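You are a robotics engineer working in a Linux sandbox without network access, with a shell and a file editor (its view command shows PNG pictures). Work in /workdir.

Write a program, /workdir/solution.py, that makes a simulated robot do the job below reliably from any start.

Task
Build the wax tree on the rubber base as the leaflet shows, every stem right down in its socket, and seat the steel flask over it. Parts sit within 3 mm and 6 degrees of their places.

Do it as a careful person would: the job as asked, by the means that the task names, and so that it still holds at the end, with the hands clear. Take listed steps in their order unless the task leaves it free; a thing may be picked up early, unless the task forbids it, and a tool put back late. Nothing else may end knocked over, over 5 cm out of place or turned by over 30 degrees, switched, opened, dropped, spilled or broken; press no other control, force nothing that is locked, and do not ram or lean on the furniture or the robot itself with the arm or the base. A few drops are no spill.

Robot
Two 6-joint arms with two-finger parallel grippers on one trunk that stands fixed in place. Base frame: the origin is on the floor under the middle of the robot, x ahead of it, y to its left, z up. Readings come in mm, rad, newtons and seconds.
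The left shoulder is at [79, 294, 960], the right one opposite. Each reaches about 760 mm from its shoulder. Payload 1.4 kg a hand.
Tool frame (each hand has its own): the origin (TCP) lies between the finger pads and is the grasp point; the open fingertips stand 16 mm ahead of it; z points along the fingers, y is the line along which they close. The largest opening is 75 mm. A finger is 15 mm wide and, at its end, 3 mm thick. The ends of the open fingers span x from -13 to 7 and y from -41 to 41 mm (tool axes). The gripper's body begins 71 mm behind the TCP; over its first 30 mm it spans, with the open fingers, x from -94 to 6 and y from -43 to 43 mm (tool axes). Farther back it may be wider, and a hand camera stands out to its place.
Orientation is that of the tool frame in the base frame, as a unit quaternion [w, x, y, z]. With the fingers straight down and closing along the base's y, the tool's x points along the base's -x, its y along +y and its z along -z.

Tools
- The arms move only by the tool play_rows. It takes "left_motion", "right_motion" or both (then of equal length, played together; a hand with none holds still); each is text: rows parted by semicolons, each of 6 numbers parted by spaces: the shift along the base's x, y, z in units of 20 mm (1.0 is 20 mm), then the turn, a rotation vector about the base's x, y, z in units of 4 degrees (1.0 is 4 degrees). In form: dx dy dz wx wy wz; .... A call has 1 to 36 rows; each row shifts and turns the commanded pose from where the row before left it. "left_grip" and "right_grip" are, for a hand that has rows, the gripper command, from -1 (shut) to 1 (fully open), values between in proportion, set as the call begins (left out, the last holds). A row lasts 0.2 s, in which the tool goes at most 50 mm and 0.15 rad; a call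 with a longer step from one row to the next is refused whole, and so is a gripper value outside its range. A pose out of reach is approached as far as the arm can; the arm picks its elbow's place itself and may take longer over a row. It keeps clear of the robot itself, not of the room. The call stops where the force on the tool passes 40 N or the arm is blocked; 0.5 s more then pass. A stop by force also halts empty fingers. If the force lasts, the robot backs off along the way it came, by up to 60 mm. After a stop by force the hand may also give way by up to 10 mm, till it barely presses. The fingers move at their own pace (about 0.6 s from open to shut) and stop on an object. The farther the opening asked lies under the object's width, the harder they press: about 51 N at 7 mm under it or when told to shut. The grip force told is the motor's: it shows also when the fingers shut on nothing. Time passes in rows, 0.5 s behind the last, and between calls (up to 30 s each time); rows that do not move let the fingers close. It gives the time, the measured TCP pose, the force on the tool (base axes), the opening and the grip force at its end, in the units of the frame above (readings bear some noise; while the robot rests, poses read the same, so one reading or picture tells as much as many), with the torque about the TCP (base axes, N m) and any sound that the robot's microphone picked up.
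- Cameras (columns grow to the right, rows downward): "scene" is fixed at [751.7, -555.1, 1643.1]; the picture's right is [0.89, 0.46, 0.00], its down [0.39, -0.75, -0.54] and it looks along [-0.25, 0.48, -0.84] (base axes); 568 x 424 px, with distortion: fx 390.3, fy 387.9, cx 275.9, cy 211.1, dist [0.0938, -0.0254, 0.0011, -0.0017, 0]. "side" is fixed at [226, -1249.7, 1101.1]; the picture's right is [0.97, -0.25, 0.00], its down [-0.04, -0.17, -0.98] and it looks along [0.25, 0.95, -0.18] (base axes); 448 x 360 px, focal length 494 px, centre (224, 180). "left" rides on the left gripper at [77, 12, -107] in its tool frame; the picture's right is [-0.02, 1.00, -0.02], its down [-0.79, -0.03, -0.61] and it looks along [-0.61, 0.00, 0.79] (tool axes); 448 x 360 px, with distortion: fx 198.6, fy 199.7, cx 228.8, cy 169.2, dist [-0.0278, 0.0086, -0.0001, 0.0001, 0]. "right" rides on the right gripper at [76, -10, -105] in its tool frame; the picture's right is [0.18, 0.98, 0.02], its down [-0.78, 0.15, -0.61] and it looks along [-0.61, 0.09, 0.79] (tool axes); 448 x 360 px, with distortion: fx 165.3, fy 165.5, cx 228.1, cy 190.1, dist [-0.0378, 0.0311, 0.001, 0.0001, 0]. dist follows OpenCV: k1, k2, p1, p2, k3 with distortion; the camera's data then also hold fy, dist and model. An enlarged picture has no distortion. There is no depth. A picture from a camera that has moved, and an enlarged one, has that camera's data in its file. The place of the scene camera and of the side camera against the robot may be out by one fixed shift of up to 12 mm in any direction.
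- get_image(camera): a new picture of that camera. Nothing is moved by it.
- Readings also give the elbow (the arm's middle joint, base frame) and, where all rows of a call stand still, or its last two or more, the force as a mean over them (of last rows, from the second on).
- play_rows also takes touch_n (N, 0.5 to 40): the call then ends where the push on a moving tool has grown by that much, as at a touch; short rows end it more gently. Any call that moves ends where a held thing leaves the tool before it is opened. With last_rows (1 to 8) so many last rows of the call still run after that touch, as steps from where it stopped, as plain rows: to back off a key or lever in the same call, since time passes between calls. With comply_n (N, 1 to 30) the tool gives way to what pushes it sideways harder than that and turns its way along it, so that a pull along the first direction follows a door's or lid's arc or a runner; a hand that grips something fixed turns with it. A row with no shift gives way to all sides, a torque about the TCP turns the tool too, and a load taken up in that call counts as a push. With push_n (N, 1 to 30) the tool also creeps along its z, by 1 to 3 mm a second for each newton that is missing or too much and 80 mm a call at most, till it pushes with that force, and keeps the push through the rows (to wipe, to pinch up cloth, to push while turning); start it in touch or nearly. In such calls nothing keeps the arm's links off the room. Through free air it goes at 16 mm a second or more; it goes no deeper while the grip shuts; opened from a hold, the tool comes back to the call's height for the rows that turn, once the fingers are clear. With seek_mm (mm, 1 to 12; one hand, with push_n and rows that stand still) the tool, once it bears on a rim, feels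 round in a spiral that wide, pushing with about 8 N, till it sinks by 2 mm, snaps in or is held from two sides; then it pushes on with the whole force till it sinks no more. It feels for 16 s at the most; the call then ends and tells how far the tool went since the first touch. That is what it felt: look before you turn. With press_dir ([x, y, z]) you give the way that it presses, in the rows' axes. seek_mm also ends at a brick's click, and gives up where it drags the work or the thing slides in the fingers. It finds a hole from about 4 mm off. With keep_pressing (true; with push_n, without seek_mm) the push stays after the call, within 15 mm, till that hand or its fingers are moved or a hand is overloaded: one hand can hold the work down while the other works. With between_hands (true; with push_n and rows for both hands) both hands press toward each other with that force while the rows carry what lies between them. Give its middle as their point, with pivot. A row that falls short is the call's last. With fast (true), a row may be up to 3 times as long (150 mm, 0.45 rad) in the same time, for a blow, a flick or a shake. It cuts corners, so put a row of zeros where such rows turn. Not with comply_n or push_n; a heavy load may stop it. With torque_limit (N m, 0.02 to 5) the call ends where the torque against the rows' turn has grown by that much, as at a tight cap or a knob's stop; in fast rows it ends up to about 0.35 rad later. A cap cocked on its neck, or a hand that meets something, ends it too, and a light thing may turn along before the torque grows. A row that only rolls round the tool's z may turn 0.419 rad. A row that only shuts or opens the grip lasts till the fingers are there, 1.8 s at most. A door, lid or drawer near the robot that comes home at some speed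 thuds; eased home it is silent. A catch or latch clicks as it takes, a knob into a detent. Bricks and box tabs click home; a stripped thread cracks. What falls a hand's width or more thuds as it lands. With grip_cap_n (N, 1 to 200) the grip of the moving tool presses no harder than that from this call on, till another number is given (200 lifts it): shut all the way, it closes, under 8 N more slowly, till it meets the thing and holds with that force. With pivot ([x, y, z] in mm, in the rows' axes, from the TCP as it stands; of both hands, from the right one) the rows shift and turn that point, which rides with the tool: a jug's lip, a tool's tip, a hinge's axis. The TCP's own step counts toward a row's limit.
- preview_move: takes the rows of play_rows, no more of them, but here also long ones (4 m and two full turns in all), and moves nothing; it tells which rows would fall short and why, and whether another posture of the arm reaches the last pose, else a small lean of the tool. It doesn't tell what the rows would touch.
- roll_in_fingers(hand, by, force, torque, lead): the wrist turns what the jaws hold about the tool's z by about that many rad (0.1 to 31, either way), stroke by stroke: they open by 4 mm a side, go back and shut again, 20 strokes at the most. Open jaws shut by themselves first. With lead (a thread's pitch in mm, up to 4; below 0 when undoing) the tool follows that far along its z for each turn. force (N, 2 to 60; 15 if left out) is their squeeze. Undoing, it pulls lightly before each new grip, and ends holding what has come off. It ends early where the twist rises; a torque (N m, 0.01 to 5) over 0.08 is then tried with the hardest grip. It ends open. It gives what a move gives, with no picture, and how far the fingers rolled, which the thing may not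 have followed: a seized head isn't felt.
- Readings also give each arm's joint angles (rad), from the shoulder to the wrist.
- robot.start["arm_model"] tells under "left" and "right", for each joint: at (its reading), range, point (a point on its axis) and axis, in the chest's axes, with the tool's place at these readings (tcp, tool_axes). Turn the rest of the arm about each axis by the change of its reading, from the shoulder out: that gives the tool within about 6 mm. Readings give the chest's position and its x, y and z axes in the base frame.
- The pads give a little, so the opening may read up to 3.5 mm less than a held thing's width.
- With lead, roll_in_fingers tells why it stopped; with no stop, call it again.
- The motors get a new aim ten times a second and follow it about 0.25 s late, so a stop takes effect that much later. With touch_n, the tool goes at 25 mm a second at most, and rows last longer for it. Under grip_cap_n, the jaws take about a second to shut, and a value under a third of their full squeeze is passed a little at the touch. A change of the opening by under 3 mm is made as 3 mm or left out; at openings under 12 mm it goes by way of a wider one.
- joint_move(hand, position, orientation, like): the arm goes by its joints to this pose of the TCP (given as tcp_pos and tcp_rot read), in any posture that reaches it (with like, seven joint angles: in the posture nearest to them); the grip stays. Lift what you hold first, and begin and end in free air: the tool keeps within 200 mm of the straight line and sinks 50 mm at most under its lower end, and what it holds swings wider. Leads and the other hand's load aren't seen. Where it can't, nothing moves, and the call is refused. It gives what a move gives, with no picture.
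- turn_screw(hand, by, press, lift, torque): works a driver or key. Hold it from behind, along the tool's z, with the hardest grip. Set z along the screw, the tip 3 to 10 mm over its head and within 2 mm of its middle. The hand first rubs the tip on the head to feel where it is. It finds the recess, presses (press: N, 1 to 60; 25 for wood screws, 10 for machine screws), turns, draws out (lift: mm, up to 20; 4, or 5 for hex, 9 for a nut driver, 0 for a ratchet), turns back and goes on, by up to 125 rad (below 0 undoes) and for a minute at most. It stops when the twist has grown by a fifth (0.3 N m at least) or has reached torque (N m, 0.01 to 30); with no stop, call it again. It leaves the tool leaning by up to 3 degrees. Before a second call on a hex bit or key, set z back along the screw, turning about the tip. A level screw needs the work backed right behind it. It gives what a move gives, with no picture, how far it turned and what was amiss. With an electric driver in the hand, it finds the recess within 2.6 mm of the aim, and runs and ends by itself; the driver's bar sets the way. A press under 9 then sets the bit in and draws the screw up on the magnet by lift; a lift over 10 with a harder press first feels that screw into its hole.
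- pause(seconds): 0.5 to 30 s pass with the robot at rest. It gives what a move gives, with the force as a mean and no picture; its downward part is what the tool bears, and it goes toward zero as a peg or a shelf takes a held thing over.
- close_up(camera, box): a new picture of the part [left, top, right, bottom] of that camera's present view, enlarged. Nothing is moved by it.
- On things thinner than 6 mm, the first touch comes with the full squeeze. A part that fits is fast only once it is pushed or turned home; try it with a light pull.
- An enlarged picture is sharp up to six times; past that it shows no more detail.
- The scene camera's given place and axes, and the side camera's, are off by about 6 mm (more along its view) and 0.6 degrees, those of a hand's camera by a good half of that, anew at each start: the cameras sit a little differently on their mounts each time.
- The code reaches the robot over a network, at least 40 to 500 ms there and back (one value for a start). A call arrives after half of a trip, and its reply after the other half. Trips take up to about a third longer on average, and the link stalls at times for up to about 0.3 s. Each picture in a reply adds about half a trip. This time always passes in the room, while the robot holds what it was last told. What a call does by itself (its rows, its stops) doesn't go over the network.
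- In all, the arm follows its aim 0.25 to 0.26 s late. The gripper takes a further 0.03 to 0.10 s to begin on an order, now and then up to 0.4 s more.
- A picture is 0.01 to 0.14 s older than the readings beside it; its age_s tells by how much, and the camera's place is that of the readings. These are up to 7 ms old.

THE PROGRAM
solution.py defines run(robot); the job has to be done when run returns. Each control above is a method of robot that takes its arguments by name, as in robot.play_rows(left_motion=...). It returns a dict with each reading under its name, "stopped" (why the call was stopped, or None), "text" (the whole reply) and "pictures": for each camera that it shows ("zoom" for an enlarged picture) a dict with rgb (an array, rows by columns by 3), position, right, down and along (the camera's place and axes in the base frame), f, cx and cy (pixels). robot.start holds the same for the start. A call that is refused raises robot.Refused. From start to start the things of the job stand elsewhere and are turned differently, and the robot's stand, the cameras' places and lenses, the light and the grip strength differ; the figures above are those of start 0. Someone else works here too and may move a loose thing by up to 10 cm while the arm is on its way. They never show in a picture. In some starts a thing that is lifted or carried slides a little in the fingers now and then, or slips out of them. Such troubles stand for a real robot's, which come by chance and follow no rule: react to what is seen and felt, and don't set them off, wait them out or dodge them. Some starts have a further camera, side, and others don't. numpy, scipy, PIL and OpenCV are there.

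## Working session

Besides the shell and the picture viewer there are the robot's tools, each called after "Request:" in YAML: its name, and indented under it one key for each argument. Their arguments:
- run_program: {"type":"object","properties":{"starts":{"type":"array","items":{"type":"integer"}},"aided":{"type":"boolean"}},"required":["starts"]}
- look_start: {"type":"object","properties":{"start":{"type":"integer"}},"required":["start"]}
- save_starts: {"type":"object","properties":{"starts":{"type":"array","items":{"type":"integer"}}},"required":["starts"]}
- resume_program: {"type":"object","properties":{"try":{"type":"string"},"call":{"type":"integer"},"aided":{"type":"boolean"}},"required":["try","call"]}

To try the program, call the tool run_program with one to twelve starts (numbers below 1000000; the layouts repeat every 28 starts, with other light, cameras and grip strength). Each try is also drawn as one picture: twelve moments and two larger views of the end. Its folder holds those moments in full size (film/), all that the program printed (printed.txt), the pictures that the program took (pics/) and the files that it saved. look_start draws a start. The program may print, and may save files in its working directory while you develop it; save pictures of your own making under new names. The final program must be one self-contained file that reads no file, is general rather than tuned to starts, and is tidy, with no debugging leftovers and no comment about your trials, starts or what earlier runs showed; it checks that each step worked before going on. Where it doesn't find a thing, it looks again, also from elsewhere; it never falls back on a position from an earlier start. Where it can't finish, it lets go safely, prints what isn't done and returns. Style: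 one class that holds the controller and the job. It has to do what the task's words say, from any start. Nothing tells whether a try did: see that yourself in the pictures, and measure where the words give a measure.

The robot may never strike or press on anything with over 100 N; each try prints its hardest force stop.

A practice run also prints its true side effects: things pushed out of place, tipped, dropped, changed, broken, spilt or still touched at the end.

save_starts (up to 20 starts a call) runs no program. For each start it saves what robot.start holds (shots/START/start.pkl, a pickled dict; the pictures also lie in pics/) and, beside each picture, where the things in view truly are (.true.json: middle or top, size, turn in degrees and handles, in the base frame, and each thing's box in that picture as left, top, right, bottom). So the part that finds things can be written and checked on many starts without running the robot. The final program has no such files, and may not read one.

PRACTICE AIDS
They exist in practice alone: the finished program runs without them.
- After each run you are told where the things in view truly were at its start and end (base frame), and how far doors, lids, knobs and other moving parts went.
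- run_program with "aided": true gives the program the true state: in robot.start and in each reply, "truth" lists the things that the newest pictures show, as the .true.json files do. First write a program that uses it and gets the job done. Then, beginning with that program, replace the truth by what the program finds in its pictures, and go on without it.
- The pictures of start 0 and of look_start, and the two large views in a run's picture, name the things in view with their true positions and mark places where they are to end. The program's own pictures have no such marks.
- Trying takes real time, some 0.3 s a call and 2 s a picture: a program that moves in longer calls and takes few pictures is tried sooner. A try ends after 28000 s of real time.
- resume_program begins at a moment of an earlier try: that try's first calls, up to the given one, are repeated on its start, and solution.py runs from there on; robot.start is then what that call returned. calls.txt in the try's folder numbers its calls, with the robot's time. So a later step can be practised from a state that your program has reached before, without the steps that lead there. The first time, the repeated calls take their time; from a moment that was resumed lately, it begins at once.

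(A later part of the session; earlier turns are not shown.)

```bash
cd /workdir && wc src/*.py && cat mk.sh && cat /tmp/g.py
```

```text
   152    765   5395 src/a_geom.py
   180   1601  11140 src/b_kinds.py
   266   1950  15249 src/c_vision.py
   299   2248  16672 src/d_arm.py
   170    943   8832 src/e_belief.py
   312   2378  20078 src/f_look.py
   153   1112   9717 src/g_move.py
   307   1995  17199 src/h_hand.py
   181   1505  12356 src/i_plan.py
   262   1322  13372 src/j_job.py
  2282  15819 130010 total
#!/bin/sh
cat src/[a-y]_*.py dev/debug.py dev/$1.py > solution.py && python3 -m py_compile solution.py
exec(open('/workdir/dev/fake.py').read())
b=restore('035_start74'); b.clutter=b.clutter*0; a=b.arms[1]; t=b.things[6]; k=t.kind; print(k.name,len(k.grips.T),np.isfinite(own_costs(k)).sum())
for o in b.things: o.found=o is t
for D in range(600,750,15):
    cs=[]
    for yaw in range(0,360,20):
        T=b.bench.T@shift(np.r_[a.foot[:2]+D*np.array([np.cos(.1),np.sin(.1)]),0])@turn(yaw*DEG*Z)@t.kind.rests[0].T
        c=b.taking_costs(a,t,T); g=cheapest(k,k.grips,c); W=T@g.T; out=unit((apply(W,14*Z)-T[:3,3])*[1,1,0]); sl=np.arcsin(-W[2,1]*np.sign(out@W[:3,1]))/DEG
        cs.append(f'{c.min():.0f}{"s" if g.width==3 else "w" if g.width<5 else "h"}{sl:.0f}' if c.min()<1e9 else '-')
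    print(D,*cs)
```

```bash
cd /workdir && cat src/b_kinds.py
```

```text
# ---------------------------------------------------------------- the parts (mm)

SOCKETS = [turn(k * 90 * DEG * Z) @ shift([15.11, 0, 13.64]) @ turn(35 * DEG * Y) for k in range(4)]
SOCKET_DEPTH = 7.5
HUB_HEIGHT = 34.0
BASE_HEIGHT = 22.0
SPRUE_LENGTH = 121.0
SPRUE_DEPTH = 16.0
RACK_HEIGHT = 17.0
DISH_HEIGHT = 6.2
FINGER = np.array([(-71, -94, 26), (-66, -94.7, 26), (-52, -58.3, 25.5), (-25, -34.8, 13.7), (-10.2, -22.7, 7.7),
                   (14, -4.5, 3.2), (16, -2, 2.7)])  # at each z: the least x and the thickness


def pinches(places, width, spots, cost=0.0, rough=False, opening=19.0, hover=0.0, press=0.0, angles=range(0, 360, 10)):
    """Grips that close along the y of each place, coming from some angles round it with the fingers wider by opening.

    spots lists where on the pads (x, z) the place may lie, and at what cost. A rough grip is good for fetching a thing
    but not for fitting it. The fingers are lined up by hover over the grip, then lowered and pressed on the bench by press.
    """
    return [Record(T=place @ turn(angle * DEG * Y) @ shift([-x, 0, -z]), width=width, opening=opening, cost=cost + extra, rough=rough, hover=hover, press=press)
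            for place in places for angle in angles for x, z, extra in spots]


def wall(radius, height, angles=(0,)):
    """Places on a round wall, facing in and out."""
    return [turn(angle * DEG * Z) @ shift([0, radius, height]) @ turn(flip * Z) for angle in angles for flip in (0, np.pi)]


def rest(T=np.eye(4), holder=0.0, wobble=0.3, rise=0.3):
    """A way to lie on the bench, or to stand in a holder of some height, give or take some degrees and mm."""
    return Record(T=T, holder=holder, wobble=wobble, doubt=spread((15, 15, rise), (wobble, wobble, 12), T))


def falls(shape, twins):
    """The ways in which a part may come to lie when it is dropped, on the bench or on something low."""
    corners, downs = shape.points[shape.faces], []
    points = shape.points - np.average(corners.sum(1) / 4, axis=0, weights=np.linalg.det(corners))
    for down in sorted(ConvexHull(points).equations[:, :3], key=lambda down: (points @ down).max()):
        tipped = unit(down + 0.35 * unit(np.cross(down, shape.normals[::3] + 0.01)))
        if (points @ tipped.T).max(0).min() > (points @ down).max() - 0.02 and all((twins[:, :3, :3] @ other @ down).max() < 0.95 for other in downs):
            downs.append(down)
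            yield rest(pose(Rotation.align_vectors([-Z], [down])[0].as_matrix(), (7 + (shape.points @ down).max()) * Z), wobble=8, rise=8)


def table(grips):
    return Record(**{key: np.array([vars(grip)[key] for grip in grips]) for key in vars(grips[0])})


def define(name, colour, solids, grips, rests, spacing, folds, squeeze, catch, length=0.0, play=None, rolls=()):
    """A kind of part, with the ways to grip it and the ways in which it may lie on the bench.

    folds is its symmetry about z and squeeze the grip (N) that suits it. Its tip lies by length under
    its origin, and finds its way into a seat from as far off as catch. There it can still move by play.
    """
    shape, twins = mesh(*solids), np.array([turn(2 * np.pi * k / folds * Z) for k in range(folds)])
    kind = Record(name=name, colour=colour, shape=shape, studs=studs(shape, spacing), twins=twins, rests=rests, falls=[*falls(shape, twins), *rolls],
                  squeeze=squeeze, catch=catch, play=play, tip=-length * Z, stem=6.5 - length if length else -np.inf, grips=table(grips))
    for way in kind.rests + kind.falls:
        half = 180 / (folds if abs(way.T[2, 2]) > 0.95 else 1)
        way.yaws = (np.arange(half, 3 * half, 15) % (2 * half) - half) * DEG
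        hidden = np.array([-np.inf, -np.inf, way.holder - way.T[2, 3] if way.holder else -np.inf])
        way.seen = Record(colour=colour, stem=kind.stem, shape=mesh(*[(np.maximum(points, hidden + 0.01 * points * Z), faces) for points, faces in solids]))
    return kind


def on_pad(points):
    """How far inside the edge of the pads some points of the tool's frame lie."""
    x, _, z = np.transpose(points)
    return np.min([7 - x, 0.8 * (x - np.interp(z, *FINGER.T[:2])), 16 - z, z + 10], axis=0)


def define_ring(name, colour, radius, width, rounding, head=(), head_width=0.0):
    """A ring pattern: its middle is the origin, its stem points down z, and y goes through its hole."""
    length = radius + 13
    corners = [(radius - rounding, 1), (8.65 + rounding, 1), (8.65 + rounding, -1), (radius - rounding, -1)]
    profile = [(r + rounding * np.cos(angle), side * (width / 2 - rounding) + rounding * np.sin(angle))
               for k, (r, side) in enumerate(corners) for angle in (k + np.arange(4) / 3) * 90 * DEG]
    solids = [lathe(profile, 32, turn(90 * DEG * X), hollow=True), *head,
              lathe([(1.17, -length), (1.47, 0.3 - length), (1.47, 1 - radius)], 12)]
    grips = pinches([pose()], width, [(5, 14, 0), (10, 11, 0.2), (2.5, 13, 0.1), (0, 15, 0.3), (4, 18, 0.8), (-4, 18, 1.2), (3, 21, 1.8)])
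    if head:  # a head that is caught by the pads' edge is shot out like a pip
        depths = [on_pad(apply(inverse(grip.T), head[0][0])) for grip in grips]
        grips = ([grip for grip, depth in zip(grips, depths) if depth.max() < -2]
                 + [Record(**vars(grip) | {"width": head_width}) for grip, depth in zip(grips, depths) if depth.mean() > 3.3])
    top = max(points[:, 2].max() for points, _ in solids)
    for (angle, outer), side in itertools.product([(angle, radius) for angle in range(-30, 46, 15)] + [(-90, top)], (90, -90)):
        place = turn(angle * DEG * Y) @ shift((outer + 7) / 2 * X) @ turn(side * DEG * Z)
        grips += pinches([place], outer - 7, [(-1, 14, 0.3), (2, 13.8, 0), (5, 14.5, 0.3), (7.8, 13.6, 2)], 1 + outer - radius, True, 10.5, hover=9)
        for slant, up in itertools.product((18, 35, 45), (1, -1)):
            grips += pinches([place @ shift(1.5 * up * X) @ turn(up * slant * np.sign(side) * DEG * Z)], outer - 7, [(2, 13.5, 0), (5, 13.5, 0)],
                             slant / 4, True, 9, hover=9, press=1.5, angles=-up * np.r_[25:56:6, 125:156:6])
    stem = shift((4.5 - length) * Z)
    grips += pinches([stem @ turn(angle * DEG * Y) @ turn(90 * DEG * Z) for angle in (-12, 0, 12)], 3, [(-1, 14.5, 0), (2.5, 14.5, 0), (6, 14.8, 0)],
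                     0, True, 12, hover=9, press=1.5)
    grips += pinches([stem @ turn(angle * DEG * Z) for angle in range(0, 180, 20)], 3, [(1.5, 11, 0)], 1, True, 12, angles=range(0, 360, 15))
    lean = max(head_width - width, 0) / 4 / radius
    rests = [rest(shift((width / 2 + radius * lean) * Z) @ turn((90 * DEG - lean) * X), wobble=1.5),
             rest(shift((length + 7) * Z), RACK_HEIGHT, 2, 1.5)]
    if head:
        rests.append(rest(shift(head[-1][0][:, 2].max() * Z) @ turn(np.pi * X)))
    rolls = [rest(shift((radius + 7) * Z) @ turn(angle * DEG * Y), wobble=10, rise=8) for angle in range(65, 181, 23)]
    return define(name, colour, solids, grips, rests, spacing=3, folds=2, squeeze=20, catch=1.0, length=length, rolls=rolls)


SIGNET = define_ring("signet ring", "green", 11.45, 6.1, 0.9, head_width=10.8, head=[
    lathe([(6.45, 10.27), (6.95, 10.77), (6.95, 12.95), (6.45, 13.45)], 20, oval=0.777)])
BAND = define_ring("wide band", "blue", 10.93, 7.9, 0.7)
SOLITAIRE = define_ring("solitaire", "purple", 10.35, 3.95, 0.6, head_width=6.7, head=[
    lathe([(2.95, 10.3), (3.35, 10.7), (3.35, 11.9)], 12),
    *[lathe([(0.65, 11.4), (0.65, 14.6)], 6, turn(k * 60 * DEG * Z) @ shift(2.6 * X)) for k in range(6)]])
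HUB = define("hub", "red",
             [lathe([(8.05, 0), (8.05, HUB_HEIGHT), (6.0, HUB_HEIGHT), (5.15, 33.15), (5.15, 0)], 4, hollow=True),
              *[lathe([(3.57, -11), (3.57, 0), (2.45, 0), (1.6, -0.85), (1.6, -8)], 16, T) for T in SOCKETS]],
             pinches([shift(28 * Z)], 16.1, [(1, 9, 0), (1, 14, 1.5)])
             + pinches([shift(30.5 * Z) @ turn(a * DEG * Z) for a in range(0, 90, 15)], 22, [(2, 14, 0)], 3, True, hover=9, angles=np.arange(0, 360, 1.5)), [rest()],
             spacing=3.5, folds=4, squeeze=8, catch=1.3, play=spread(0.15, (0.5, 0.5, 1.5)))
SPRUE = define("sprue", "red", [lathe([(4.15, 0), (4.95, 0.8), (4.95, SPRUE_LENGTH - 1.45), (3.5, SPRUE_LENGTH)], 4)],
               [grip for z, cost in ((70, 0), (90, 0.3), (110, 0.8))
                for grip in pinches([shift(z * Z)], 9.9, [(-2, 3, 0), (1, 12, 1.5)], cost)],
               [rest(shift(4.95 * Z) @ turn(90 * DEG * X) @ shift(-60 * Z)), rest(shift(8 * Z), 28, 1, 1.5)],
               spacing=5, folds=4, squeeze=20, catch=0.9, play=spread((0.2, 0.2, 0.4), 1.2))
BASE = define("base", "black",
              [lathe([(56, 0.8), (56, 20), (53, 20), (50.5, 17.3), (50.5, DISH_HEIGHT), (22, DISH_HEIGHT), (13, BASE_HEIGHT)], 64),
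               lathe([(5.05, BASE_HEIGHT - 1), (5.05, BASE_HEIGHT + 0.02)], 4)],
              pinches(wall(53.2, 16.5, range(0, 90, 15)), 5.5, [(1, 9, 0)]), [rest()],
              spacing=7, folds=4, squeeze=200, catch=5)
FLASK = define("flask", "steel", [lathe([(50, 0), (50, 150), (48, 150), (48, 0)], 64, hollow=True)],
               pinches(wall(49, 140), 2, [(-1, 5, 0)]) + pinches(wall(47.7, 142), 4, [(2, 2, 5)]) + pinches(wall(47, 148), 6, [(1.5, -2, 0)], rough=True, angles=range(0, 360, 4)), [rest()],
               spacing=10, folds=24, squeeze=200, catch=2)
TIERS = (SIGNET, BAND, SOLITAIRE)
PARTS = (BASE, FLASK, SPRUE) + 3 * (HUB,) + 4 * TIERS


def make_seat(kind, parent, T, depth, clear=0.0):
    """A part's place on another. It goes in by depth, and is clear of the tree when lifted by clear."""
    return Record(kind=kind, parent=parent, T=T, depth=depth, clear=max(clear, depth))


@functools.cache
def sprue_seat(base):
    return make_seat(SPRUE, base, shift((BASE_HEIGHT - SPRUE_DEPTH) * Z), SPRUE_DEPTH)


@functools.cache
def hub_seat(sprue, tier):
    height = SPRUE_DEPTH + tier * HUB_HEIGHT
    return make_seat(HUB, sprue, shift(height * Z), SPRUE_LENGTH - height)


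@functools.cache
def ring_seats(hub, kind):
    return [make_seat(kind, hub, T @ shift(-kind.tip - SOCKET_DEPTH * Z), SOCKET_DEPTH) for T in SOCKETS]


@functools.cache
def flask_seat(base):
    return make_seat(FLASK, base, shift(DISH_HEIGHT * Z), 14, 132)


def cheapest(kind, grips, costs):
    """The best of a kind's grips in a table of costs by twin and grip."""
    twin, k = np.unravel_index(costs.argmin(), costs.shape)
    return Record(**{key: column[k] for key, column in vars(grips).items()} | {"T": kind.twins[twin] @ grips.T[k]})


@functools.lru_cache
def fingers(width, margin=0):
    """The two fingers at an opening, in the tool's frame, with a margin round the pads."""
    hollows = (4.8, 4.8, 2.5, 1.3, 0, 0, 0)
    return mesh(*[loft([[(x, side * (width / 2 + y), z) for x, y in ((7 + margin, inner), (7 + margin, outer), (least, outer), (least, inner))]
                        for (z, least, outer), inner in zip(FINGER + margin * np.array([1, -0.7, 0.3]), hollows)]) for side in (1, -1)])


@functools.lru_cache
def holder(height):
    """The wood round a part that stands in a holder."""
    return mesh(cuboid((-21, -21, 0), (21, 21, height)))
```

```bash
cd /workdir && cat src/a_geom.py src/d_arm.py
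```

```text
import contextlib
import copy
import functools
import itertools
import types

import cv2
import numpy as np
from scipy.linalg import block_diag
from scipy.optimize import linear_sum_assignment
from scipy.spatial import ConvexHull, KDTree
from scipy.spatial.transform import Rotation

DEG = np.pi / 180
X, Y, Z = np.eye(3)
Record = type("Record", (types.SimpleNamespace,), {"__eq__": object.__eq__, "__hash__": object.__hash__})


# ---------------------------------------------------------------- rigid motions

def unit(v):
    return v / np.maximum(np.linalg.norm(v, axis=-1, keepdims=True), 1e-12)


def skew(v):
    return np.array([[0, -v[2], v[1]], [v[2], 0, -v[0]], [-v[1], v[0], 0]])


def pose(R=np.eye(3), p=(0, 0, 0)):
    T = np.eye(4)
    T[:3, :3], T[:3, 3] = R, p
    return T


def shift(p):
    return pose(p=p)


def turn(w):
    """The pose that turns by a rotation vector."""
    return pose(cv2.Rodrigues(np.array(w, float))[0])


def rotvec(T):
    return Rotation.from_matrix(T[..., :3, :3]).as_rotvec()


def inverse(T):
    return np.linalg.inv(T)


def apply(T, points):
    """Points moved by one pose, or by each of several poses."""
    return np.asarray(points) @ np.swapaxes(T[..., :3, :3], -1, -2) + (T[:3, 3] if T.ndim == 2 else T[:, None, :3, 3])


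def nudge(T, twist):
    """T moved by a small shift and turn that are given in its own axes."""
    return T @ shift(twist[:3]) @ turn(twist[3:])


def difference(A, B):
    """The nudge that takes A to B."""
    T = inverse(A) @ B
    return np.r_[T[:3, 3], rotvec(T)]


def adjoint(T):
    R = T[:3, :3]
    return np.block([[R, skew(T[:3, 3]) @ R], [np.zeros((3, 3)), R]])


def between(A, B, share):
    """The pose that lies this share of the straight way from A to B."""
    R = turn(share * rotvec(B @ inverse(A)))[:3, :3] @ A[:3, :3]
    return pose(R, A[:3, 3] + share * (B[:3, 3] - A[:3, 3]))


def gap(A, B):
    """Distance (mm) and angle (rad) between two poses."""
    return np.linalg.norm(A[:3, 3] - B[:3, 3]), np.linalg.norm(rotvec(A @ inverse(B)))


def spread(mm, degrees, T=np.eye(4)):
    """Covariance of a pose T from its standard deviations along and about the axes that T is given in."""
    root = np.kron(np.eye(2), T[:3, :3].T) * np.r_[np.ones(3) * mm, np.ones(3) * degrees * DEG]
    return root @ root.T


# ---------------------------------------------------------------- shapes

def loft(loops, hollow=False):
    """Closed surface through loops of points: capped, or joined end to end if hollow."""
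    loops = np.asarray(loops, float)
    k, n = loops.shape[:2]
    faces = []
    for a, i in itertools.product(range(k if hollow else k - 1), range(n)):
        b, j = (a + 1) % k, (i + 1) % n
        faces += [(a * n + i, a * n + j, b * n + j), (a * n + i, b * n + j, b * n + i)]
    if not hollow:
        last = (k - 1) * n
        for i in range(1, n - 1):
            faces += [(0, i + 1, i), (last, last + i, last + i + 1)]
    points, faces = loops.reshape(-1, 3), np.array(faces)
    return points, faces if np.linalg.det(points[faces]).sum() > 0 else faces[:, ::-1]


def lathe(profile, sides, T=np.eye(4), hollow=False, oval=1.0):
    """A (radius, height) profile turned about z. With 4 sides the radius is half a square's width."""
    angle = (np.arange(sides) + 0.5) * 2 * np.pi / sides
    circle = np.c_[np.cos(angle), oval * np.sin(angle), 0 * angle] / np.cos(np.pi / sides) ** (1 if sides == 4 else 0.5)
    return loft([apply(T, r * circle + z * Z) for r, z in profile], hollow)


def cuboid(low, high):
    corners = [(low[0], low[1]), (high[0], low[1]), (high[0], high[1]), (low[0], high[1])]
    return loft([[(x, y, z) for x, y in corners] for z in (low[2], high[2])])


def mesh(*solids):
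    """Joins solids and lists each edge with its two faces."""
    starts = np.cumsum([0] + [len(points) for points, _ in solids])
    points = np.vstack([points for points, _ in solids])
    faces = np.vstack([faces + start for (_, faces), start in zip(solids, starts)])
    corners = points[faces]
    normals = unit(np.cross(corners[:, 1] - corners[:, 0], corners[:, 2] - corners[:, 0]))
    owner = {(f[i], f[(i + 1) % 3]): k for k, f in enumerate(faces.tolist()) for i in range(3)}
    edges = np.array([(a, b, k, owner[b, a]) for (a, b), k in owner.items() if a < b])
    bend = np.sum(normals[edges[:, 2]] * normals[edges[:, 3]], axis=1)
    edges, bend = edges[bend < 0.99999], bend[bend < 0.99999]
    middle = (points.min(0) + points.max(0)) / 2
    return Record(points=points, faces=faces, normals=normals, edges=edges, sharp=bend < np.cos(38 * DEG),
                  middle=middle, radius=np.linalg.norm(points - middle, axis=1).max())


@functools.lru_cache
def studs(shape, spacing):
    """Points spread evenly over a shape's surface."""
    points = [shape.points]
    for corners in shape.points[shape.faces]:
        n = int(np.ptp(corners, axis=0).max() / spacing * 1.5) + 1
        points.append(np.array([(i, j, n - i - j) for i in range(n + 1) for j in range(n + 1 - i)]) @ corners / n)
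    points = np.vstack(points)
    points = points[np.argsort(-np.linalg.norm(points - shape.middle, axis=1))]
    tree, keep = KDTree(points), np.ones(len(points), bool)
    for i, point in enumerate(points):
        if keep[i]:
            keep[tree.query_ball_point(point, 0.8 * spacing)] = False
            keep[i] = True
    return points[keep]


# ---------------------------------------------------------------- the arms
# Joints are counted here as: heading, three pitches (down is positive), swing, roll; all 0 with the arm stretched ahead.

AXES = np.array([Z, Y, Y, Y, Z, X])
JOINT_OFFSET = np.array([0.012, 0.015, 0.015, 0.03, 0.03, 0.05])  # how far the joints may be from their readings
JOINT_DRIFT = np.array([0.002, 0.006, 0.006, 0.006, 0.006, 0.006])  # how much that changes over a radian of travel
JOINT_PLAY = np.array([0.003, 0.0015, 0.0015, 0.004, 0.005, 0.006])  # how much of it is new after each move
BALL = mesh(lathe([(0.5, -0.9), (1, -0.35), (1, 0.35), (0.5, 0.9)], 7))
PALM = np.array([(-94, -43, -101), (6, 43, -71)])
PALM_SHAPE = mesh(cuboid(*PALM))
PALM_STUDS = studs(PALM_SHAPE, 22)
FINGER_STUDS = np.vstack([points[(points[:, 2] > low) & (points[:, 2] <= high)] for points, low, high in
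                          ((studs(fingers(20), 5), -2, 17), (studs(fingers(20), 10), -30, -2), (studs(fingers(20), 20), -72, -30))])
FINE_STUDS = studs(fingers(20), 3)[studs(fingers(20), 3)[:, 2] > -35]
GRAZE = np.interp(np.r_[FINGER_STUDS[:, 2], PALM_STUDS[:, 2]], (-40, 5), (0, 4))  # fingertips may come nearer to the bench
TRAVEL_PACE = 32.0
STANDOFF = 35.0
OPEN_TO_LEAVE = 13.0
PASSING_COST = 7.0  # of passing a part from hand to hand
RELAY_COST = 38.0  # of setting it down and fetching it anew
RUN_UP = np.array([0.012, 0.014, 0.014, 0.02, 0.02, 0.02])  # travel after which a joint has forgotten how it stood
DETOURS = np.random.default_rng(0).normal(0, RUN_UP, (3000, 6))


def describe_arm(name, start):
    """An arm's link lengths, joint limits and bulk, from the robot's own data."""
    model, moving = start["arm_model"][name], [0, 1, 3, 4, 5, 6]
    chest = start["chest position"][2] * Z
    points, axes = np.array(model["point"])[moving] + chest, unit(np.array(model["axis"])[moving])
    tool = pose(Rotation.from_matrix(np.transpose(model["tool_axes"])).as_matrix(), model["tcp"] + chest)
    wrist = points[5] + axes[5] * (axes[5] @ (points[4] - points[5]))
    foot = np.r_[points[0, :2], points[1, 2]]
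    arm = Record(name=name, foot=foot, wrist=apply(inverse(tool), wrist),
                 lengths=np.linalg.norm(np.diff([foot, *points[1:4], wrist], axis=0), axis=1))
    arm.flange = turn(90 * DEG * Y) @ shift(-arm.wrist)
    q = joints(arm, tool)
    sign = np.sign(np.einsum("kij,kj,ki->k", links(arm, q)[:6, :3, :3], AXES, axes))
    arm.limits = arm.ends = np.sort(q + sign * (np.array(model["range"]).T - model["at"])[:, moving], axis=0)
    arm.ends[0, 2] = max(arm.ends[0, 2], 0.03)
    arm.mount = inverse(tool_pose(start, name)) @ camera_pose(start["pictures"][name])
    camera = apply(arm.mount, -14 * Z)
    balls = ([(1, x * X, 45) for x in np.linspace(0, arm.lengths[1], 6)]
             + [(2, k * arm.lengths[2] * X + (1 - k) * 55 * Z, 36) for k in np.linspace(0, 1, 8)]
             + [(3, arm.lengths[3] * k * X + z * Z, 36) for k, z in ((0.5, 0), (1, 0), (1, 50))]
             + [(6, np.array([-44, 0, -125]), 33), (6, camera, 18)]
             + [(6, camera * [k, k, 1], 10) for k in (0, 0.2, 0.4, 0.6, 0.8)])
    arm.ball_links, arm.ball_points, arm.ball_radii = map(np.array, zip(*balls))
    return arm


def tool_pose(reply, name):
    return pose(Rotation.from_quat(np.roll(reply[f"{name}_tcp_rot"], -1)).as_matrix(), reply[f"{name}_tcp_pos"])


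def camera_pose(picture):
    axes = np.transpose([picture["right"], picture["down"], picture["along"]])
    return pose(Rotation.from_matrix(axes).as_matrix(), picture["position"])


def links(arm, q):
    """The frames of the six joints and of the tool, for one posture or for many."""
    T, frames = np.eye(4), []
    for k, offset in enumerate([arm.foot, *np.outer(arm.lengths, X), 0 * X]):
        K, angle = np.pad(skew(AXES[k]), (0, 1)), q[..., k, None, None]
        T = T @ (shift(offset) + np.sin(angle) * K + (1 - np.cos(angle)) * (K @ K))
        frames.append(T)
    return np.stack(frames + [T @ arm.flange], axis=-3)


def tool_at(arm, q):
    return links(arm, q)[..., 6, :, :]


def tool_motion(arm, q):
    """How the tool is nudged by each joint."""
    frames = links(arm, q)
    frames = inverse(frames[6]) @ frames[:6]
    axes = np.einsum("kij,kj->ki", frames[:, :3, :3], AXES)
    return np.c_[np.cross(frames[:, :3, 3], axes), axes].T


def bend(arm, out, up, pitch):
    """The three pitch joints that bring the fourth joint so far out and up from the shoulder."""
    upper, lower = arm.lengths[1:3]
    cosine = (out ** 2 + up ** 2 - upper ** 2 - lower ** 2) / (2 * upper * lower)
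    elbow = np.arccos(np.clip(cosine, -1, 1)) - np.maximum(cosine - 1, 0)
    shoulder = np.arctan2(-up, out) - np.arctan2(lower * np.sin(elbow), upper + lower * np.cos(elbow))
    return shoulder, elbow, pitch - shoulder - elbow


def joints(arm, T):
    """The posture for one tool pose or for many. Out of reach, it lies outside the joints' limits."""
    x, y, z = np.moveaxis(T[..., :3, :3] @ arm.wrist + T[..., :3, 3] - arm.foot, -1, 0)
    heading = np.arctan2(y, x)
    c, s = np.cos(heading)[..., None], np.sin(heading)[..., None]
    ahead, aside, above = c * T[..., 0, :3] + s * T[..., 1, :3], c * T[..., 1, :3] - s * T[..., 0, :3], T[..., 2, :3]
    pitch = np.arctan2(-above[..., 2], ahead[..., 2])
    top = np.sin(pitch)[..., None] * ahead + np.cos(pitch)[..., None] * above
    pitches = bend(arm, np.hypot(x, y) - arm.lengths[0] - arm.lengths[3] * np.cos(pitch), z + arm.lengths[3] * np.sin(pitch), pitch)
    return np.stack([heading, *pitches, np.arcsin(np.clip(aside[..., 2], -1, 1)), np.arctan2(top[..., 1], -top[..., 0])], axis=-1)


def leeway(arm, q):
    """How far (rad) a posture keeps from the joints' limits, from a stretched elbow and from a folded wrist."""
    return np.minimum(q - arm.limits[0] - [0, 0, 0.12, 0, 0.25, 0], arm.limits[1] - q - [0, 0, 0.3, 0, 0.25, 0]).min(-1)


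def overreach(arm, q):
    """How far (rad) the worst of some postures lies beyond the joints' limits."""
    return np.maximum(arm.limits[0] - q, q - arm.limits[1]).max()


def bulk(arm, q, narrow, wide):
    """The room that an arm takes in each of several postures while its fingers move between two openings."""
    frames = links(arm, np.atleast_2d(q))
    carriers = frames[:, arm.ball_links]
    balls = np.einsum("nkij,kj->nki", carriers[..., :3, :3], arm.ball_points) + carriers[..., :3, 3]
    narrow, wide = (np.broadcast_to(width, len(frames))[:, None] for width in (narrow, wide))
    return Record(T=frames[:, 6], balls=balls, radii=arm.ball_radii, narrow=narrow, wide=wide)


def hand_studs(body):
    """Points on the fingers and the palm."""
    side = np.r_[np.sign(FINGER_STUDS[:, 1]), np.zeros(len(PALM_STUDS))]
    return apply(body.T, np.vstack([FINGER_STUDS, PALM_STUDS]) + (side * (body.wide / 2 - 10))[..., None] * Y)


def box_distance(dx, dy, dz):
    outside = np.sqrt(np.maximum(dx, 0) ** 2 + np.maximum(dy, 0) ** 2 + np.maximum(dz, 0) ** 2)
    return outside + np.minimum(np.maximum(np.maximum(dx, dy), dz), 0)


def hand_distance(body, points, which=slice(None)):
    """Distance of each point from the fingers and the palm, for each posture."""
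    x, y, z = np.moveaxis(apply(inverse(body.T[which]), points), -1, 0)
    y, least, thickness = np.abs(y), np.interp(z, FINGER[:, 0], FINGER[:, 1]), np.interp(z, FINGER[:, 0], FINGER[:, 2])
    finger = box_distance(np.maximum(0.77 * (least - x), x - 7),
                          np.maximum(body.narrow[which] / 2 - y, y - body.wide[which] / 2 - thickness), np.maximum(z - 16, -71 - z))
    return np.minimum(finger, box_distance(*[np.maximum(low - v, v - high) for v, low, high in zip((x, y, z), *PALM)]))


def open_hand(T, width, opening):
    """Hands at poses T whose fingers move between a width and that much more."""
    return Record(T=T, narrow=np.reshape(width, (-1, 1)), wide=np.reshape(width + opening, (-1, 1)))


@functools.lru_cache
def own_costs(kind):
    """What each grip costs by itself. It is no good if more of the hand than its pads touches the part."""
    grips = kind.grips
    room = hand_distance(open_hand(grips.T, grips.width + 9, grips.opening - 9), studs(kind.shape, kind.shape.radius / 12)).min(1)
    return grips.cost + np.where(room > 1.2, 3 / np.clip(room, 1, 3), np.inf)


def fingertips(place, yaw, pitch, roll):
    """The pose of a hand whose shut fingertips are at a place."""
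    return shift(place) @ turn(yaw * DEG * Z) @ turn(pitch * DEG * Y) @ turn(roll * DEG * X) @ turn(90 * DEG * Y) @ shift([-2.5, 0, -16])


def touches(tools, costs, hover, press):
    return table([Record(T=T, width=0.0, opening=0.0, cost=cost, rough=True, hover=hover, press=press) for T, cost in zip(tools, costs)])


@functools.cache
def hooks(kind):
    """Ways to lay shut fingertips on a lying ring so as to draw it over the bench; best on its far wall, where they can't tip it up."""
    ways = list(itertools.product(range(0, 360, 10), ((13.5, 0), (10.5, 3), (0, 20), (-8, 22)), ((28, 85), (35, 85), (35, 60), (45, 30)), (1, -1)))
    tools = np.array([turn(yaw * DEG * Z) @ fingertips([far, 0, 10], 0, pitch, side * roll) for yaw, (far, _), (pitch, roll), side in ways])
    for _ in range(5):
        tools[:, 2, 3] -= hand_distance(open_hand(tools, 0, 0), apply(turn(90 * DEG * X), studs(kind.shape, 1.5))).min(1)
    return touches(turn(-90 * DEG * X) @ tools, [way[1][1] for way in ways], hover=9, press=3)


# Ways to set shut fingertips before one side of a ring that stands in the rack, so as to swivel it on its stem.
PRODS = touches([fingertips([x, -9, 0], *angles) for x in (-10, 10) for angles in itertools.product((60, 90, 120), (25, 40, 55, 75), range(-90, 91, 45))],
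                itertools.repeat(0), hover=0, press=0)


def passing_costs(giver, kind, held, width, opening):
    """What it costs the other hand, for each twin of each grip, to take over a part that a hand holds like this."""
    tools = (held @ kind.twins[:, None] @ kind.grips.T).reshape(-1, 4, 4)
    cost = np.resize(np.where(kind.grips.hover > 0, np.inf, own_costs(kind)), len(tools))
    cost += np.interp(tools[:, 2, 2], (-0.85, -0.5, 0.5), (4, 0, 0), np.inf, np.inf)  # the wrists can't turn the hands to face each other
    points = [FINE_STUDS + np.sign(FINE_STUDS) * Y * (span / 2 - 10) for span in (width, width + opening)]
    points = np.vstack(points + [hand_studs(open_hand(np.eye(4), width, 0))[0]])
    for back, stride, weight in ((0, 9, 0), (0, 1, 12), (12, 1, 4)):
        live = np.isfinite(cost)
        poses = tools[live] @ shift(-back * Z)
        taker = open_hand(poses, *[np.resize(span, len(live))[live] for span in (kind.grips.width, kind.grips.opening)])
        room = hand_distance(taker, points[::stride]).min(1)
        for body, owner in ((taker, giver), (open_hand(inverse(poses), width, opening), giver.other)):
            carried = owner.ball_links == 6
            room = np.minimum(room, (hand_distance(body, owner.ball_points[carried]) - owner.ball_radii[carried] - 6).min(1))
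        cost[live] += np.where(room > 1, weight / np.clip(room, 1, 10), np.inf)
    return cost.reshape(len(kind.twins), -1)


@functools.cache
def passing_table(giver, kind, k):
    return passing_costs(giver, kind, inverse(kind.grips.T[k]), kind.grips.width[k], min(kind.grips.opening[k], OPEN_TO_LEAVE)).min(0)


def onward_costs(arm, kind, fitting, passed):
    """What it costs to seat a part from each grip of a hand, given both hands' fitting costs. Some grips may pass it on."""
    onward = fitting[arm].copy()
    onward[passed] = np.minimum(onward[passed], [PASSING_COST + (passing_table(arm, kind, k) + fitting[arm.other]).min() for k in passed])
    return onward


def arm_distance(body, points):
    """Distance of the arm's links and of its camera from the nearest of some points, for each posture."""
    return (KDTree(points).query(body.balls, distance_upper_bound=120)[0] - body.radii).min(1)


def arms_distance(body, rival):
    """Distance between an arm in each of its postures and the other arm in any of its postures."""
    guard = body.radii + np.where(np.arange(len(body.radii)) < 17, 38, 6)
    centres, radii = rival.balls.reshape(-1, 3), np.tile(guard, len(rival.balls))
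    between_balls = np.linalg.norm(body.balls[:, :, None] - centres, axis=-1) - (body.radii + guard)[:, None] / 2
    from_hand = KDTree(hand_studs(rival).reshape(-1, 3)).query(body.balls, distance_upper_bound=150)[0] - guard
    return np.minimum((np.minimum(between_balls.min(1), hand_distance(body, centres)) - radii).min(1), from_hand.min(1))


def trunk_distance(body):
    """Distance of an arm's wrist and hand from the robot's trunk and from its own upper arm."""
    centres = np.concatenate([body.balls[:, 14:], apply(body.T, [(0, 0, -15), (-44, 0, -75)])], axis=1)
    beam = np.hypot(np.maximum(centres[..., 0] - 165, 0), np.maximum(centres[..., 2] - 950, 0))
    own = (np.linalg.norm(centres[:, :, None] - body.balls[:, None, :8], axis=-1) - body.radii[:8]).min(2)
    return (np.minimum(np.minimum(beam, own), centres[..., 0] - 50) - np.r_[body.radii[14:], 45, 70]).min(1)


def lookouts(arm, random):
    """Many postures from which an arm's camera might watch, with the camera's pose in each."""
    heading, out, up, pitch, swing, roll = random.uniform([-1.4, 80, -130, -0.3, -1.2, -1.9], [1.4, 480, 330, 2.1, 1.2, 1.9], (16000, 6)).T
    q = np.stack([heading, *bend(arm, out, up, pitch), swing, roll], axis=-1)
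    q = q[leeway(arm, q) > 0.12]
    q = q[trunk_distance(bulk(arm, q, 0, 75)) > 25]
    return Record(q=q, eye=tool_at(arm, q) @ arm.mount)


def raised(arm, q, height, drawn_in):
    """A posture with the tool lifted to at least some height and drawn toward the shoulder."""
    frames = links(arm, q)
    x, y, up = frames[3, :3, 3] - frames[1, :3, 3]
    up += max(height - frames[6, 2, 3], 0)
    longest = max(np.linalg.norm(frames[3, :3, 3] - frames[1, :3, 3]), 0.98 * arm.lengths[1:3].sum())
    out = min(max(np.hypot(x, y) - drawn_in, min(np.hypot(x, y), 150)), np.sqrt(max(longest ** 2 - up ** 2, 0)))
    return np.clip(np.r_[q[0], bend(arm, out, up, q[1:4].sum()), q[4:]], arm.limits[0] + 0.08, arm.limits[1] - 0.08)


def run_up_for(arm, T, way):
    """Where the joints start from to come to T against way: each travels far enough to forget how it stood."""
    q = joints(arm, T)
    straight = joints(arm, shift(way) @ T) - q
    starts = np.sign(straight + DETOURS) * np.maximum(np.abs(straight + DETOURS), RUN_UP)
    return starts[np.linalg.norm((starts - straight) @ tool_motion(arm, q).T * [1, 1, 1, 70, 70, 70], axis=1).argmin()]


def eased_path(arm, stops, pace):
    """Postures, one a row, that lead through some stops and slow down at each. pace is in mm a row."""
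    path = [stops[0]]
    for a, b in itertools.pairwise(stops):
        poses = tool_at(arm, np.linspace(a, b, 9))
        length = 8 * max(max(distance, 280 * angle) for distance, angle in map(gap, poses, poses[1:]))
        share = np.linspace(0, 1, int(np.ceil(1.5 * (length - 0.1) / pace)) + 1)[1:, None]
        path += list(a + (b - a) * share ** 2 * (3 - 2 * share))


def straight_path(arm, A, B, pace):
    """Postures, one a row, that take the tool straight from A to B."""
    distance, angle = gap(A, B)
    rows = int(max(distance, 150 * angle) / pace) + 1
    return joints(arm, np.array([between(A, B, (row + 1) / rows) for row in range(rows)]))


# ---------------------------------------------------------------- the bench

BENCH_HEIGHT = 740.0  # where the search for the bench's top begins
HANDY_PLACE = 380 * X  # where both arms work with ease
EASY_REACH = 590.0
CELL = 5.0
LEVELS = np.r_[0, RACK_HEIGHT, 40:361:20]  # heights at which the room over the bench is charted
BENCH_GRID = np.stack(np.meshgrid(np.arange(100, 1000, CELL), np.arange(-750, 750, CELL), [0.0], indexing="ij"), axis=-1)[:, :, 0]


def cells(points):
    """Index into the bench's maps for each point."""
    index = np.rint((points[..., :2] - BENCH_GRID[0, 0, :2]) / CELL).astype(int)
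    return tuple(np.moveaxis(np.clip(index, 0, np.array(BENCH_GRID.shape[:2]) - 1), -1, 0))


def beyond_front_edge(bare):
    """The cells between the robot and the bench: its edge is the straight line along which the bare top ends most often."""
    columns = np.flatnonzero(bare.any(0))
    front = bare.argmax(0)[columns]
    lines = front[:-25, None] + ((front[25:] - front[:-25]) / (columns[25:] - columns[:-25]))[:, None] * (np.arange(bare.shape[1]) - columns[:-25, None])
    ahead = lines[:, columns] - front
    return np.arange(len(bare))[:, None] < lines[np.argmax((np.abs(ahead) < 2).sum(1) - (ahead > 3).sum(1))] + 3
```

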